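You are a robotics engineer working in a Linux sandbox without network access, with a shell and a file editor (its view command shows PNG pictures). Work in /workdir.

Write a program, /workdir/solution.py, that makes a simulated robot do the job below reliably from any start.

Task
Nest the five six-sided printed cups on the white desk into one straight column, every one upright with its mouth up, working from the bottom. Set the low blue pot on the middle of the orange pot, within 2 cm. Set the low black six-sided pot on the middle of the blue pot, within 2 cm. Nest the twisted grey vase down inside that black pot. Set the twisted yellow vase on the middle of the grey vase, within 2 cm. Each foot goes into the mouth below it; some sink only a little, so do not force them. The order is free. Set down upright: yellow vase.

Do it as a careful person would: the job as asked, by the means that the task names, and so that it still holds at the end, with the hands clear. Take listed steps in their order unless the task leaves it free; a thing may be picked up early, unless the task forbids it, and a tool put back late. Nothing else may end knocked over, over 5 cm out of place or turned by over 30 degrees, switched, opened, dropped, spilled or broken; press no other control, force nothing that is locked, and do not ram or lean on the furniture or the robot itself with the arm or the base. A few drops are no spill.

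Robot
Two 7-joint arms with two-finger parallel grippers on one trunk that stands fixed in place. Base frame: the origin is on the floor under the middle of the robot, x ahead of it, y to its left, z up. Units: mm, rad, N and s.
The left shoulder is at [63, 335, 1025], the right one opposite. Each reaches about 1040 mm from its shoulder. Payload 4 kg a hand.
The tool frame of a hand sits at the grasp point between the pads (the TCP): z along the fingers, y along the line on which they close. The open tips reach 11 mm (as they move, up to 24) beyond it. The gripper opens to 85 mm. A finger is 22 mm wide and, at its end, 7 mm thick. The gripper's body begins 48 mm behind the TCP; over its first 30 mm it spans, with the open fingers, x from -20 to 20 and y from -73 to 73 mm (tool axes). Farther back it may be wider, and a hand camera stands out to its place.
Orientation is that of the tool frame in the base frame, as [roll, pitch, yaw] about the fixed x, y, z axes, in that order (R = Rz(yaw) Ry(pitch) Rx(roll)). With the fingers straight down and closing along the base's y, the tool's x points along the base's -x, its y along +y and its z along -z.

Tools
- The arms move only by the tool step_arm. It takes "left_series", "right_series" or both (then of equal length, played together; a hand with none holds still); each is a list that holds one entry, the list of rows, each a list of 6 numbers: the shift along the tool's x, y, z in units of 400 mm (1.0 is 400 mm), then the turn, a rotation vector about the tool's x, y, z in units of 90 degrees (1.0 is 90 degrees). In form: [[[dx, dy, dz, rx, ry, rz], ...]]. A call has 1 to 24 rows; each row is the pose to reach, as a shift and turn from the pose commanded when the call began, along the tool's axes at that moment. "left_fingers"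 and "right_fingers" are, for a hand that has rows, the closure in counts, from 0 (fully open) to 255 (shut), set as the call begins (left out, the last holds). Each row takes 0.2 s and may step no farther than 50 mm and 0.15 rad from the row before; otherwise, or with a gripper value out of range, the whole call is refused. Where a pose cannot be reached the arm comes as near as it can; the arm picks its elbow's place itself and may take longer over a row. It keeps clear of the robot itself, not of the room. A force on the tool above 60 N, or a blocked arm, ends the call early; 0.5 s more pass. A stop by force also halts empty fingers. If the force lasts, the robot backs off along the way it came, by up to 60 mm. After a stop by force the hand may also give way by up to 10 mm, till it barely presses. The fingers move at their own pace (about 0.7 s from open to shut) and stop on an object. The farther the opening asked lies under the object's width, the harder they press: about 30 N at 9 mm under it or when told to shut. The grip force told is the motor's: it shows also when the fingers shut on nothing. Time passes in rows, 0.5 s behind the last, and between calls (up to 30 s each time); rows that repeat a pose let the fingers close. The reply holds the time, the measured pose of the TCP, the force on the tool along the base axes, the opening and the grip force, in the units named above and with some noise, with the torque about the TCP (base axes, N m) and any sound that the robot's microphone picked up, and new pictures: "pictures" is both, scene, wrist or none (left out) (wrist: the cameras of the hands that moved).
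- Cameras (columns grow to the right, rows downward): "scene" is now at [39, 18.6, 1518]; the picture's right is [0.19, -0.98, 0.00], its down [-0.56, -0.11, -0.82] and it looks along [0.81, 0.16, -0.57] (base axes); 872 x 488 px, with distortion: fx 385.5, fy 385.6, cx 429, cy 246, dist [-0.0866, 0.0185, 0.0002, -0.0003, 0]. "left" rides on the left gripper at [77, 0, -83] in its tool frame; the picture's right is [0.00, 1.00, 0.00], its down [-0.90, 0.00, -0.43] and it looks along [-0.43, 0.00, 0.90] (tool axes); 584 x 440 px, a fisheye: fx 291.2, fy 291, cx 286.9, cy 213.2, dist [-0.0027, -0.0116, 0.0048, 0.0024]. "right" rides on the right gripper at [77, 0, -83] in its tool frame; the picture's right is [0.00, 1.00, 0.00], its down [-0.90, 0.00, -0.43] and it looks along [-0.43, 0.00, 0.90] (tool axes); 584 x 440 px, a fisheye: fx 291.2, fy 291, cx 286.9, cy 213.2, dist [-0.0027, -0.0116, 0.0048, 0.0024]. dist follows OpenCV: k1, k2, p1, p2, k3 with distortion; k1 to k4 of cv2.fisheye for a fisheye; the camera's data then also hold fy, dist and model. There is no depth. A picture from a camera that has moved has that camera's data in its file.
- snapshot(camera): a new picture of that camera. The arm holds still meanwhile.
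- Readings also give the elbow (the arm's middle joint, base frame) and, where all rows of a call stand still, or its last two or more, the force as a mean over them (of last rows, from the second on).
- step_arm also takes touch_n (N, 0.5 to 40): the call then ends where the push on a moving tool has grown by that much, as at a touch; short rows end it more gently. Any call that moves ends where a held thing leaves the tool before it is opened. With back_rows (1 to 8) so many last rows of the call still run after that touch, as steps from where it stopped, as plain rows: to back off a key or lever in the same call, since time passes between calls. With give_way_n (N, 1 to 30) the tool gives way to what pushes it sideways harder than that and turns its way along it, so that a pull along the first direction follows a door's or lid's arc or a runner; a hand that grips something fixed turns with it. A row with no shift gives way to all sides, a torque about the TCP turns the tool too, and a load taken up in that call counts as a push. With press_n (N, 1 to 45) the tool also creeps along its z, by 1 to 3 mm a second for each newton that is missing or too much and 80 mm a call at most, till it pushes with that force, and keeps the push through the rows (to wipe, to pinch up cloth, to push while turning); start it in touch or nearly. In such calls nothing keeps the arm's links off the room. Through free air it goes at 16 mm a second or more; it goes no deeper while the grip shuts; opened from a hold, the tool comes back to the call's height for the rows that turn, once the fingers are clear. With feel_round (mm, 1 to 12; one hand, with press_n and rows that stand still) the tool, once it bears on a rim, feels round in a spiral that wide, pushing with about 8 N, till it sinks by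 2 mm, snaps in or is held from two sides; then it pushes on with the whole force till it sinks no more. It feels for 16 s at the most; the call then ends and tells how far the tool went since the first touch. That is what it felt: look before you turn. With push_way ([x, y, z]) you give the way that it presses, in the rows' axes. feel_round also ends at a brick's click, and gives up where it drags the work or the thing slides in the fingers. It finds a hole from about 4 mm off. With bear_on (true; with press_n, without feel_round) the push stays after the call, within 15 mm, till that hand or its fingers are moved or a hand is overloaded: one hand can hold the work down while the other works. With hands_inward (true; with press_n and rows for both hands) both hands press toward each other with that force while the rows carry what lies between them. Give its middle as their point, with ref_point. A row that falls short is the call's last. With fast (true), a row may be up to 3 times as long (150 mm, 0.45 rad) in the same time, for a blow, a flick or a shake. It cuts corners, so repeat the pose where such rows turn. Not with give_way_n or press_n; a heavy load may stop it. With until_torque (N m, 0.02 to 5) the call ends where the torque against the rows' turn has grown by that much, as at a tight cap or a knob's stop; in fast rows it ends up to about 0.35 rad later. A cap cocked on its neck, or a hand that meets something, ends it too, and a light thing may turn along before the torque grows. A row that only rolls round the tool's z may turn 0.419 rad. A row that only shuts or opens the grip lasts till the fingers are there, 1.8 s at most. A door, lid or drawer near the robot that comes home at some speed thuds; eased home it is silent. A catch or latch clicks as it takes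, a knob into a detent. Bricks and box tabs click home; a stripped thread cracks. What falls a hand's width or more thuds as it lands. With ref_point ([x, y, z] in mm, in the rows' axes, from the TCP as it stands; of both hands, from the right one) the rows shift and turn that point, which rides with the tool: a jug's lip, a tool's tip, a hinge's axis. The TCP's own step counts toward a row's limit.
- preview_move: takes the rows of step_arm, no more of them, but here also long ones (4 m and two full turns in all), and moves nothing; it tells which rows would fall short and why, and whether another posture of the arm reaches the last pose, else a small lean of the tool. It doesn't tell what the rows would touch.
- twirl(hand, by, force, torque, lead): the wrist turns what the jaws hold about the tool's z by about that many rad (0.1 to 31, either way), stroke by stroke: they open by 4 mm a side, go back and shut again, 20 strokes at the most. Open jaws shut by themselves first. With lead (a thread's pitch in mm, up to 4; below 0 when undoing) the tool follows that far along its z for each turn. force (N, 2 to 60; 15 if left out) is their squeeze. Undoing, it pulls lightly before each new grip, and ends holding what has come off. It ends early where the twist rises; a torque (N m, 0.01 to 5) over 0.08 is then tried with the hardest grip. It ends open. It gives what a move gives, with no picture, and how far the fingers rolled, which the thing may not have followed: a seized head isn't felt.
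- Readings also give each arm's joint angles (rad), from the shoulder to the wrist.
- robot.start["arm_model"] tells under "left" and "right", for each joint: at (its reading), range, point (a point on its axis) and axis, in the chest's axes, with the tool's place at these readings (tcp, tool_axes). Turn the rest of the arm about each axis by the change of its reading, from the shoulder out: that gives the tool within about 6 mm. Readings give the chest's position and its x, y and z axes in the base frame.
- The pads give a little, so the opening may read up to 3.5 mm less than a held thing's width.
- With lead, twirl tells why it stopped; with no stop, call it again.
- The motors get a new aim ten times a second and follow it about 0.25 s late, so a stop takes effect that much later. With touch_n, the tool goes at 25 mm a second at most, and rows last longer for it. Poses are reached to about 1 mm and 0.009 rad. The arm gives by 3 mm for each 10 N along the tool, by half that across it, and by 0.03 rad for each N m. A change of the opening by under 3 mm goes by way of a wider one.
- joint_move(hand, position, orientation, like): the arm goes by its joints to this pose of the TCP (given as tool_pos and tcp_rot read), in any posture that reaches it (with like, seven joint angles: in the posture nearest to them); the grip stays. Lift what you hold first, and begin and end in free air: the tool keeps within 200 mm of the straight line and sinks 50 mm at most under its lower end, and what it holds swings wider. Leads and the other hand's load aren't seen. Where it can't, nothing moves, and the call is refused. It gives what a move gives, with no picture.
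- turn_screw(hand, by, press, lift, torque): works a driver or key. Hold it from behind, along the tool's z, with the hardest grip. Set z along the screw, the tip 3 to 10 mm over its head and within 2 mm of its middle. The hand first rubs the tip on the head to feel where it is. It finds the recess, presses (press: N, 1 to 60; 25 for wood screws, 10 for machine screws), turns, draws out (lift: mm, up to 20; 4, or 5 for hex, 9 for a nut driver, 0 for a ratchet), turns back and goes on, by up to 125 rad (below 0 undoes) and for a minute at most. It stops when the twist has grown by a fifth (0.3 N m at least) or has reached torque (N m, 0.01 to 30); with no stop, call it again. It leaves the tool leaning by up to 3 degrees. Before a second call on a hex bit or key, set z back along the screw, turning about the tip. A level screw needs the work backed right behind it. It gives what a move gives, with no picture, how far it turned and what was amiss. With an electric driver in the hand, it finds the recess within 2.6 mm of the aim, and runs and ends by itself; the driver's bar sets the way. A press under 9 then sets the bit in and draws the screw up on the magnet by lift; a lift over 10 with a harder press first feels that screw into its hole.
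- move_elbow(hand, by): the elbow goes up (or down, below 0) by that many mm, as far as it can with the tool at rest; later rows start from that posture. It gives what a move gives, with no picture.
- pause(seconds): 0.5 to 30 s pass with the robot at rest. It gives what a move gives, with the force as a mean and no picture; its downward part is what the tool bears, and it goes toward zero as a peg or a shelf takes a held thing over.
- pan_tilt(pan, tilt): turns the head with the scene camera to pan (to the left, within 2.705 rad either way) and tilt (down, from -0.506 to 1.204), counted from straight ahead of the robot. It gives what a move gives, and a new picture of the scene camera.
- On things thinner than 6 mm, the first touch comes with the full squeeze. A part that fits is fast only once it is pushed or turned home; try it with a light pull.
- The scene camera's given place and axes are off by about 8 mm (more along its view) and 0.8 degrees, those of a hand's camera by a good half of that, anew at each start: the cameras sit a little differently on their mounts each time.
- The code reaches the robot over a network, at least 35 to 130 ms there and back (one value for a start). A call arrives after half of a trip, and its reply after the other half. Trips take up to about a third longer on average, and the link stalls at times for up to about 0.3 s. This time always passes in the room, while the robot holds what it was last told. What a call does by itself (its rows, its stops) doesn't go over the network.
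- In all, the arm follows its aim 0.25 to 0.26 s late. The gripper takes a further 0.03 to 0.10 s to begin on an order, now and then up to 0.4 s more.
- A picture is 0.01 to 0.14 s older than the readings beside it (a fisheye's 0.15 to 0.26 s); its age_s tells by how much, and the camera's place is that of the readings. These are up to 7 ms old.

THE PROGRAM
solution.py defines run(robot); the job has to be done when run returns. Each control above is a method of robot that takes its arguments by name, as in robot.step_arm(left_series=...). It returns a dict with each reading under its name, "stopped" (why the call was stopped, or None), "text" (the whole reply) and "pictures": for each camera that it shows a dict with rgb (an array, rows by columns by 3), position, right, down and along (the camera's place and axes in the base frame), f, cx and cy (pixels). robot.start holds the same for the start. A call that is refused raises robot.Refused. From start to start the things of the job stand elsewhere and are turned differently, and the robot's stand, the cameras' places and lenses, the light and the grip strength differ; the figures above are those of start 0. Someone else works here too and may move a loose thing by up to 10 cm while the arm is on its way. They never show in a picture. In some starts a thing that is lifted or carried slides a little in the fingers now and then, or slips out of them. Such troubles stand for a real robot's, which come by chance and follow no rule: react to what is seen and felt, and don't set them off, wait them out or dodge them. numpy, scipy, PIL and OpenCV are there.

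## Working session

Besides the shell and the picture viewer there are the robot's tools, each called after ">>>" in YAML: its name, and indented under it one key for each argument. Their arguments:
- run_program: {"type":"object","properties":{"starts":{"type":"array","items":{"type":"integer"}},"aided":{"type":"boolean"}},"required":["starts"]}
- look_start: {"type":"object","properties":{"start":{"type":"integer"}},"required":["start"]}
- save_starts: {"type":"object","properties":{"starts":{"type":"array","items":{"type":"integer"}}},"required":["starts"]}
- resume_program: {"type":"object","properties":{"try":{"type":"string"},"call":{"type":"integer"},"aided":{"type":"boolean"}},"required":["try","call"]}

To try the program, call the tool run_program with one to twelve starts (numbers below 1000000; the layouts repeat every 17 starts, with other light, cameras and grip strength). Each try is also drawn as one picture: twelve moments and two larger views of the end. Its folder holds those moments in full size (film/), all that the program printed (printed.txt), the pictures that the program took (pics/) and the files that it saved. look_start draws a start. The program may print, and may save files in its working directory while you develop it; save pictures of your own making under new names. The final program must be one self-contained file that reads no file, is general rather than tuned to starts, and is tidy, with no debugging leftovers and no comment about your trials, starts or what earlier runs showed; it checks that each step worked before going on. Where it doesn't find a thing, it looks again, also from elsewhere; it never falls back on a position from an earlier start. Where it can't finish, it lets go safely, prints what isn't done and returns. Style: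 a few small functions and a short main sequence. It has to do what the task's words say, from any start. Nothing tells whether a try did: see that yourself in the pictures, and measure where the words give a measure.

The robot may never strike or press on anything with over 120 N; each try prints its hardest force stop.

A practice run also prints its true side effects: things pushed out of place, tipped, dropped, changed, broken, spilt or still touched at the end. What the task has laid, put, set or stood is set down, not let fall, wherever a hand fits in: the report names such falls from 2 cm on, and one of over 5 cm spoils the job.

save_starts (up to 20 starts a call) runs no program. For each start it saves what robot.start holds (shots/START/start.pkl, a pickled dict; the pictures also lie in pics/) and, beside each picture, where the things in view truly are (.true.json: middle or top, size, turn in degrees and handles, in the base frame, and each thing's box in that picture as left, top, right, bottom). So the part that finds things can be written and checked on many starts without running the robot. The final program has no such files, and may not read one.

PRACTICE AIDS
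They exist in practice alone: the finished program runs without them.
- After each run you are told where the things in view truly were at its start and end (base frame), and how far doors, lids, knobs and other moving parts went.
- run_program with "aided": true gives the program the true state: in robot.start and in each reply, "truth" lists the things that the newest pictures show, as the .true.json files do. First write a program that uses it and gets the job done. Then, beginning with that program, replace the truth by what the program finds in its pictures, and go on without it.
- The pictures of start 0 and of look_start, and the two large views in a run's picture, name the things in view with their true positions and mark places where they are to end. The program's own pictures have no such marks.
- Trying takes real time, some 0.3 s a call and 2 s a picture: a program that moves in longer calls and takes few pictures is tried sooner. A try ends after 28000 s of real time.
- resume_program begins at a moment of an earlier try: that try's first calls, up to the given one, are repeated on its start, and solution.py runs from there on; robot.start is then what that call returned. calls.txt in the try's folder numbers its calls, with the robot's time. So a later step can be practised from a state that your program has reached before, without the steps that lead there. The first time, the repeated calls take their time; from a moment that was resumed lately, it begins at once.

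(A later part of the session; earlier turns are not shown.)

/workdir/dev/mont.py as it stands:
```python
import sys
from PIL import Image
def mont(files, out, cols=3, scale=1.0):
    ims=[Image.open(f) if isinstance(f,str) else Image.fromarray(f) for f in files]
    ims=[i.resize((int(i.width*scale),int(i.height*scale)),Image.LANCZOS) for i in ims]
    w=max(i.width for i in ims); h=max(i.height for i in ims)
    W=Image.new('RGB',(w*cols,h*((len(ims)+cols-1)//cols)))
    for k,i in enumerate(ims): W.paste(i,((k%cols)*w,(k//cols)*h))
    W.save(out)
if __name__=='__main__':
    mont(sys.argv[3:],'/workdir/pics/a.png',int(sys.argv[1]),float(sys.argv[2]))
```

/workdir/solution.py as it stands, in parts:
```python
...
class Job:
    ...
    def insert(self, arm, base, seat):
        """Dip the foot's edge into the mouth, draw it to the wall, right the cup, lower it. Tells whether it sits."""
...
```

View /workdir/runs/045_start610/film.png

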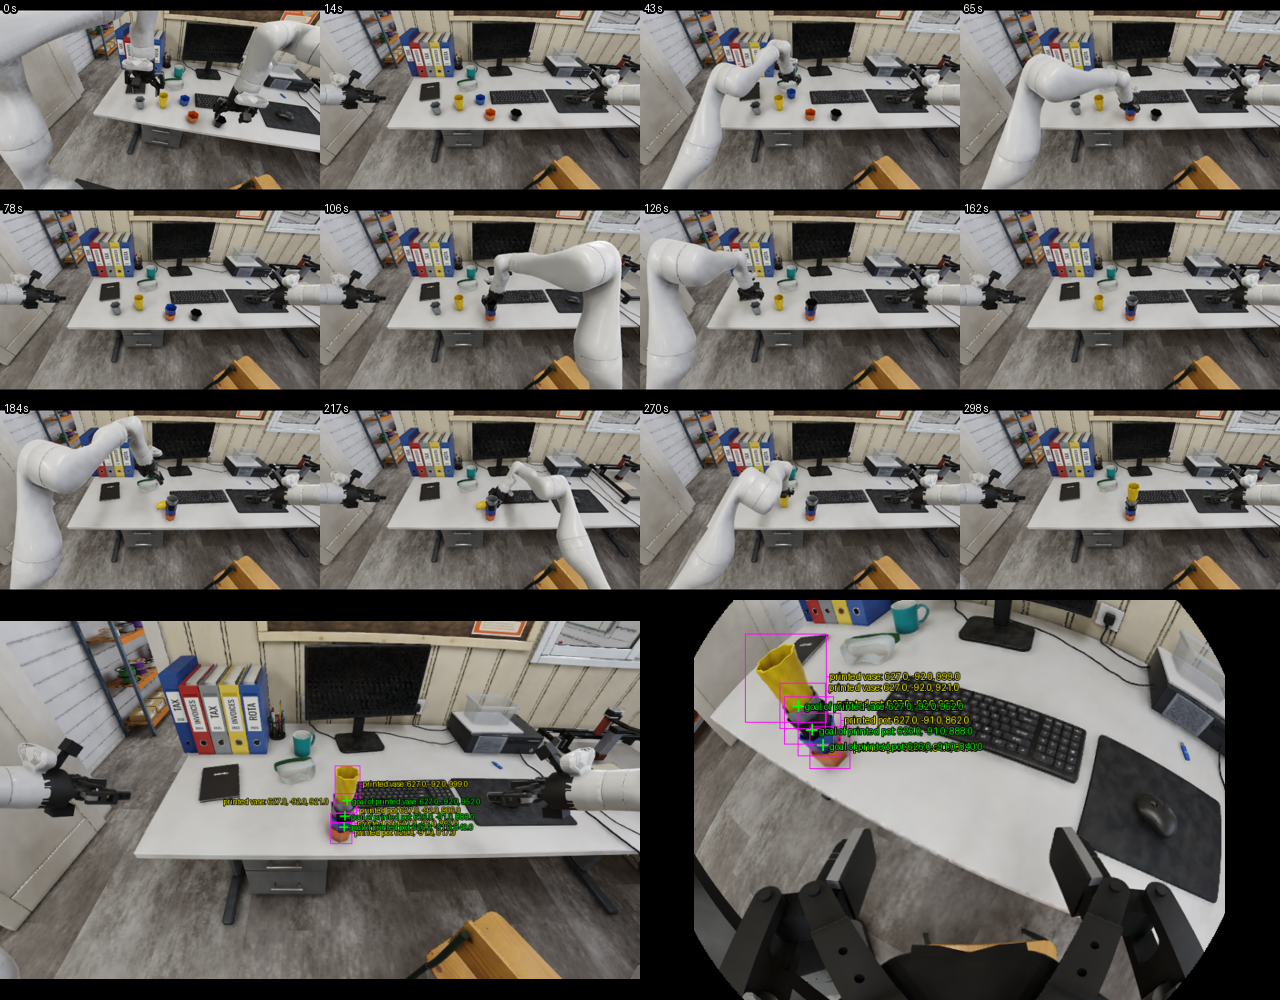

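>>> run_program:
  starts: [619,620,621,622,623,624,625,626,627]

```text
start 619: the program ran to its end; ended at 251 s after 124 calls; force stops 0; side effects: none; picture: runs/046_start619/film.png
truly, at the start (base frame, mm): printed pot middle [644.0, 29.0, 817.0], turned 12.0 degrees; printed pot middle [818.0, -24.0, 817.0], turned 45.0 degrees; printed pot middle [648.0, -313.0, 817.0], turned 176.0 degrees; printed vase middle [746.0, 298.0, 829.0], turned -176.0 degrees; printed vase middle [776.0, 152.0, 843.0], turned 10.0 degrees
truly, at the end (base frame, mm): printed pot middle [819.0, -23.0, 862.0], turned 61.0 degrees; printed pot middle [819.0, -23.0, 817.0], turned 46.0 degrees; printed pot middle [820.0, -23.0, 906.0], turned -164.0 degrees; printed vase middle [820.0, -22.0, 921.0], turned -148.0 degrees; printed vase middle [821.0, -22.0, 998.0], turned 54.0 degrees
the left arm stopped: stopped in row 4 (left hand): the held thing left the tool; the commanded pose is now the measured one

start 620: the program ran to its end; ended at 198 s after 101 calls; force stops 0; side effects: none; picture: runs/046_start620/film.png
truly, at the start (base frame, mm): printed pot middle [798.0, -82.0, 817.0], turned -33.0 degrees; printed pot middle [661.0, -198.0, 817.0], turned -83.0 degrees; printed pot middle [633.0, -319.0, 817.0], turned -94.0 degrees; printed vase middle [774.0, 246.0, 829.0], turned 65.0 degrees; printed vase middle [848.0, 130.0, 843.0], turned -179.0 degrees
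truly, at the end (base frame, mm): printed pot middle [662.0, -198.0, 862.0], turned -66.0 degrees; printed pot middle [661.0, -198.0, 817.0], turned -81.0 degrees; printed pot middle [662.0, -197.0, 906.0], turned -111.0 degrees; printed vase middle [663.0, -197.0, 921.0], turned 83.0 degrees; printed vase middle [663.0, -197.0, 998.0], turned 152.0 degrees

start 621: the program ran to its end; ended at 221 s after 109 calls; force stops 0; side effects: none; picture: runs/046_start621/film.png
truly, at the start (base frame, mm): printed pot middle [695.0, 5.0, 817.0], turned 120.0 degrees; printed pot middle [847.0, -125.0, 817.0], turned -18.0 degrees; printed pot middle [742.0, -549.0, 817.0], turned -160.0 degrees; printed vase middle [751.0, 123.0, 829.0], turned -16.0 degrees; printed vase middle [853.0, -4.0, 843.0], turned -144.0 degrees
truly, at the end (base frame, mm): printed pot middle [849.0, -125.0, 862.0], turned 178.0 degrees; printed pot middle [849.0, -125.0, 817.0], turned -17.0 degrees; printed pot middle [851.0, -125.0, 906.0], turned -77.0 degrees; printed vase middle [851.0, -124.0, 921.0], turned -30.0 degrees; printed vase middle [852.0, -125.0, 998.0], turned -128.0 degrees
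the blue cup has moved

start 622: the program ran to its end; ended at 221 s after 110 calls; force stops 0; side effects: none; picture: runs/046_start622/film.png
truly, at the start (base frame, mm): printed pot middle [697.0, 41.0, 817.0], turned 151.0 degrees; printed pot middle [712.0, -138.0, 817.0], turned 38.0 degrees; printed pot middle [754.0, -337.0, 817.0], turned 10.0 degrees; printed vase middle [807.0, 185.0, 829.0], turned 81.0 degrees; printed vase middle [879.0, -68.0, 843.0], turned 121.0 degrees
truly, at the end (base frame, mm): printed pot middle [711.0, -137.0, 862.0], turned 144.0 degrees; printed pot middle [711.0, -137.0, 817.0], turned 39.0 degrees; printed pot middle [712.0, -138.0, 906.0], turned 39.0 degrees; printed vase middle [712.0, -138.0, 921.0], turned 85.0 degrees; printed vase middle [712.0, -138.0, 998.0], turned 107.0 degrees
the blue cup has moved

start 623: the program ran to its end; ended at 190 s after 101 calls; force stops 0; side effects: none; picture: runs/046_start623/film.png
truly, at the start (base frame, mm): printed pot middle [643.0, 62.0, 817.0], turned -159.0 degrees; printed pot middle [759.0, -72.0, 817.0], turned -26.0 degrees; printed pot middle [642.0, -180.0, 817.0], turned -38.0 degrees; printed vase middle [671.0, 349.0, 829.0], turned -40.0 degrees; printed vase middle [688.0, 227.0, 843.0], turned -76.0 degrees
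truly, at the end (base frame, mm): printed pot middle [758.0, -71.0, 862.0], turned -160.0 degrees; printed pot middle [758.0, -71.0, 817.0], turned -25.0 degrees; printed pot middle [758.0, -70.0, 906.0], turned -85.0 degrees; printed vase middle [758.0, -70.0, 921.0], turned -10.0 degrees; printed vase middle [758.0, -69.0, 997.0], turned -91.0 degrees

start 624: the program ran to its end; ended at 212 s after 108 calls; force stops 0; side effects: none; picture: runs/046_start624/film.png
truly, at the start (base frame, mm): printed pot middle [794.0, -6.0, 817.0], turned -170.0 degrees; printed pot middle [668.0, -163.0, 817.0], turned -176.0 degrees; printed pot middle [686.0, -459.0, 817.0], turned 46.0 degrees; printed vase middle [735.0, 376.0, 829.0], turned -73.0 degrees; printed vase middle [830.0, 156.0, 843.0], turned -118.0 degrees
truly, at the end (base frame, mm): printed pot middle [668.0, -163.0, 862.0], turned 169.0 degrees; printed pot middle [668.0, -163.0, 817.0], turned -176.0 degrees; printed pot middle [668.0, -163.0, 906.0], turned 94.0 degrees; printed vase middle [667.0, -163.0, 921.0], turned -129.0 degrees; printed vase middle [667.0, -163.0, 998.0], turned -167.0 degrees
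the black cup has moved

start 625: the program ran to its end; ended at 187 s after 101 calls; force stops 0; side effects: none; picture: runs/046_start625/film.png
truly, at the start (base frame, mm): printed pot middle [661.0, 123.0, 817.0], turned 173.0 degrees; printed pot middle [592.0, -66.0, 817.0], turned 113.0 degrees; printed pot middle [660.0, -343.0, 817.0], turned -98.0 degrees; printed vase middle [680.0, 286.0, 829.0], turned -7.0 degrees; printed vase middle [789.0, 112.0, 843.0], turned 145.0 degrees
truly, at the end (base frame, mm): printed pot middle [593.0, -66.0, 862.0], turned 160.0 degrees; printed pot middle [592.0, -66.0, 817.0], turned 115.0 degrees; printed pot middle [593.0, -66.0, 906.0], turned -65.0 degrees; printed vase middle [593.0, -66.0, 921.0], turned -48.0 degrees; printed vase middle [593.0, -66.0, 998.0], turned 124.0 degrees

start 626: the program ran to its end; ended at 196 s after 100 calls; force stops 0; side effects: none; picture: runs/046_start626/film.png
truly, at the start (base frame, mm): printed pot middle [874.0, 134.0, 817.0], turned 30.0 degrees; printed pot middle [701.0, 104.0, 817.0], turned 166.0 degrees; printed pot middle [703.0, -398.0, 817.0], turned 125.0 degrees; printed vase middle [743.0, 269.0, 829.0], turned 139.0 degrees; printed vase middle [888.0, 1.0, 843.0], turned 19.0 degrees
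truly, at the end (base frame, mm): printed pot middle [702.0, 105.0, 862.0], turned 62.0 degrees; printed pot middle [702.0, 104.0, 817.0], turned 167.0 degrees; printed pot middle [702.0, 106.0, 906.0], turned 137.0 degrees; printed vase middle [702.0, 106.0, 921.0], turned 124.0 degrees; printed vase middle [702.0, 106.0, 998.0], turned 57.0 degrees

start 627: the program ran to its end; ended at 228 s after 115 calls; force stops 0; side effects: none; picture: runs/046_start627/film.png
truly, at the start (base frame, mm): printed pot middle [770.0, -31.0, 817.0], turned -3.0 degrees; printed pot middle [627.0, -90.0, 817.0], turned -68.0 degrees; printed pot middle [625.0, -257.0, 817.0], turned -172.0 degrees; printed vase middle [670.0, 263.0, 829.0], turned -72.0 degrees; printed vase middle [710.0, 113.0, 843.0], turned 134.0 degrees
truly, at the end (base frame, mm): printed pot middle [629.0, -90.0, 862.0], turned -51.0 degrees; printed pot middle [629.0, -90.0, 817.0], turned -66.0 degrees; printed pot middle [630.0, -90.0, 906.0], turned -156.0 degrees; printed vase middle [630.0, -90.0, 921.0], turned -109.0 degrees; printed vase middle [631.0, -89.0, 998.0], turned 123.0 degrees
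the blue cup has moved
the blue cup has moved
```

```bash
cd /workdir && cmp solution.py runs/046_start627/solution.py && cmp solution.py runs/045_start610/solution.py && echo identical; grep -nE "pickle|open\(|PROXY|truth|TODO|debug|start [0-9]" solution.py; grep -n "print(" solution.py; grep -c "has moved" runs/04[56]*/printed.txt | grep -v ":0" | wc -l; grep -l "left the tool" runs/04[56]*/printed.txt; python3 - <<'E'
import glob, sys, numpy as np
sys.path.insert(0, 'dev')
from mont import mont
from PIL import Image
ims = []
for d in sorted(glob.glob('runs/04[56]_*')):
    im = Image.open(sorted(glob.glob(d + '/pics/*_scene.png'))[-1]).convert('RGB').crop((290, 90, 610, 310))
    ims.append(np.array(im))
mont(ims, 'pics/a.png', 5, 0.85)
E
```

```text
identical
963:            print(trouble)
978:        print(f'not done: the {cup.name} cup is not in the column')
9
runs/045_start610/printed.txt
runs/046_start619/printed.txt
```

View /workdir/pics/a.png

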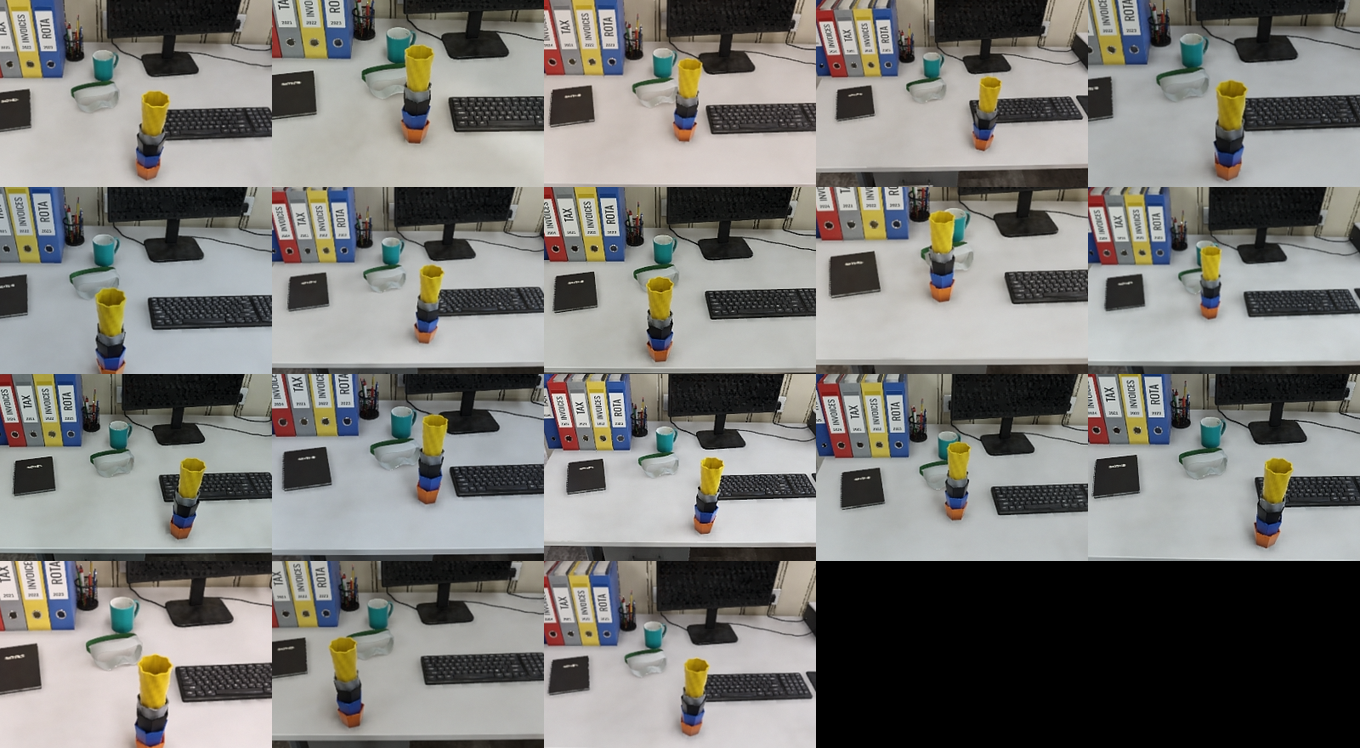

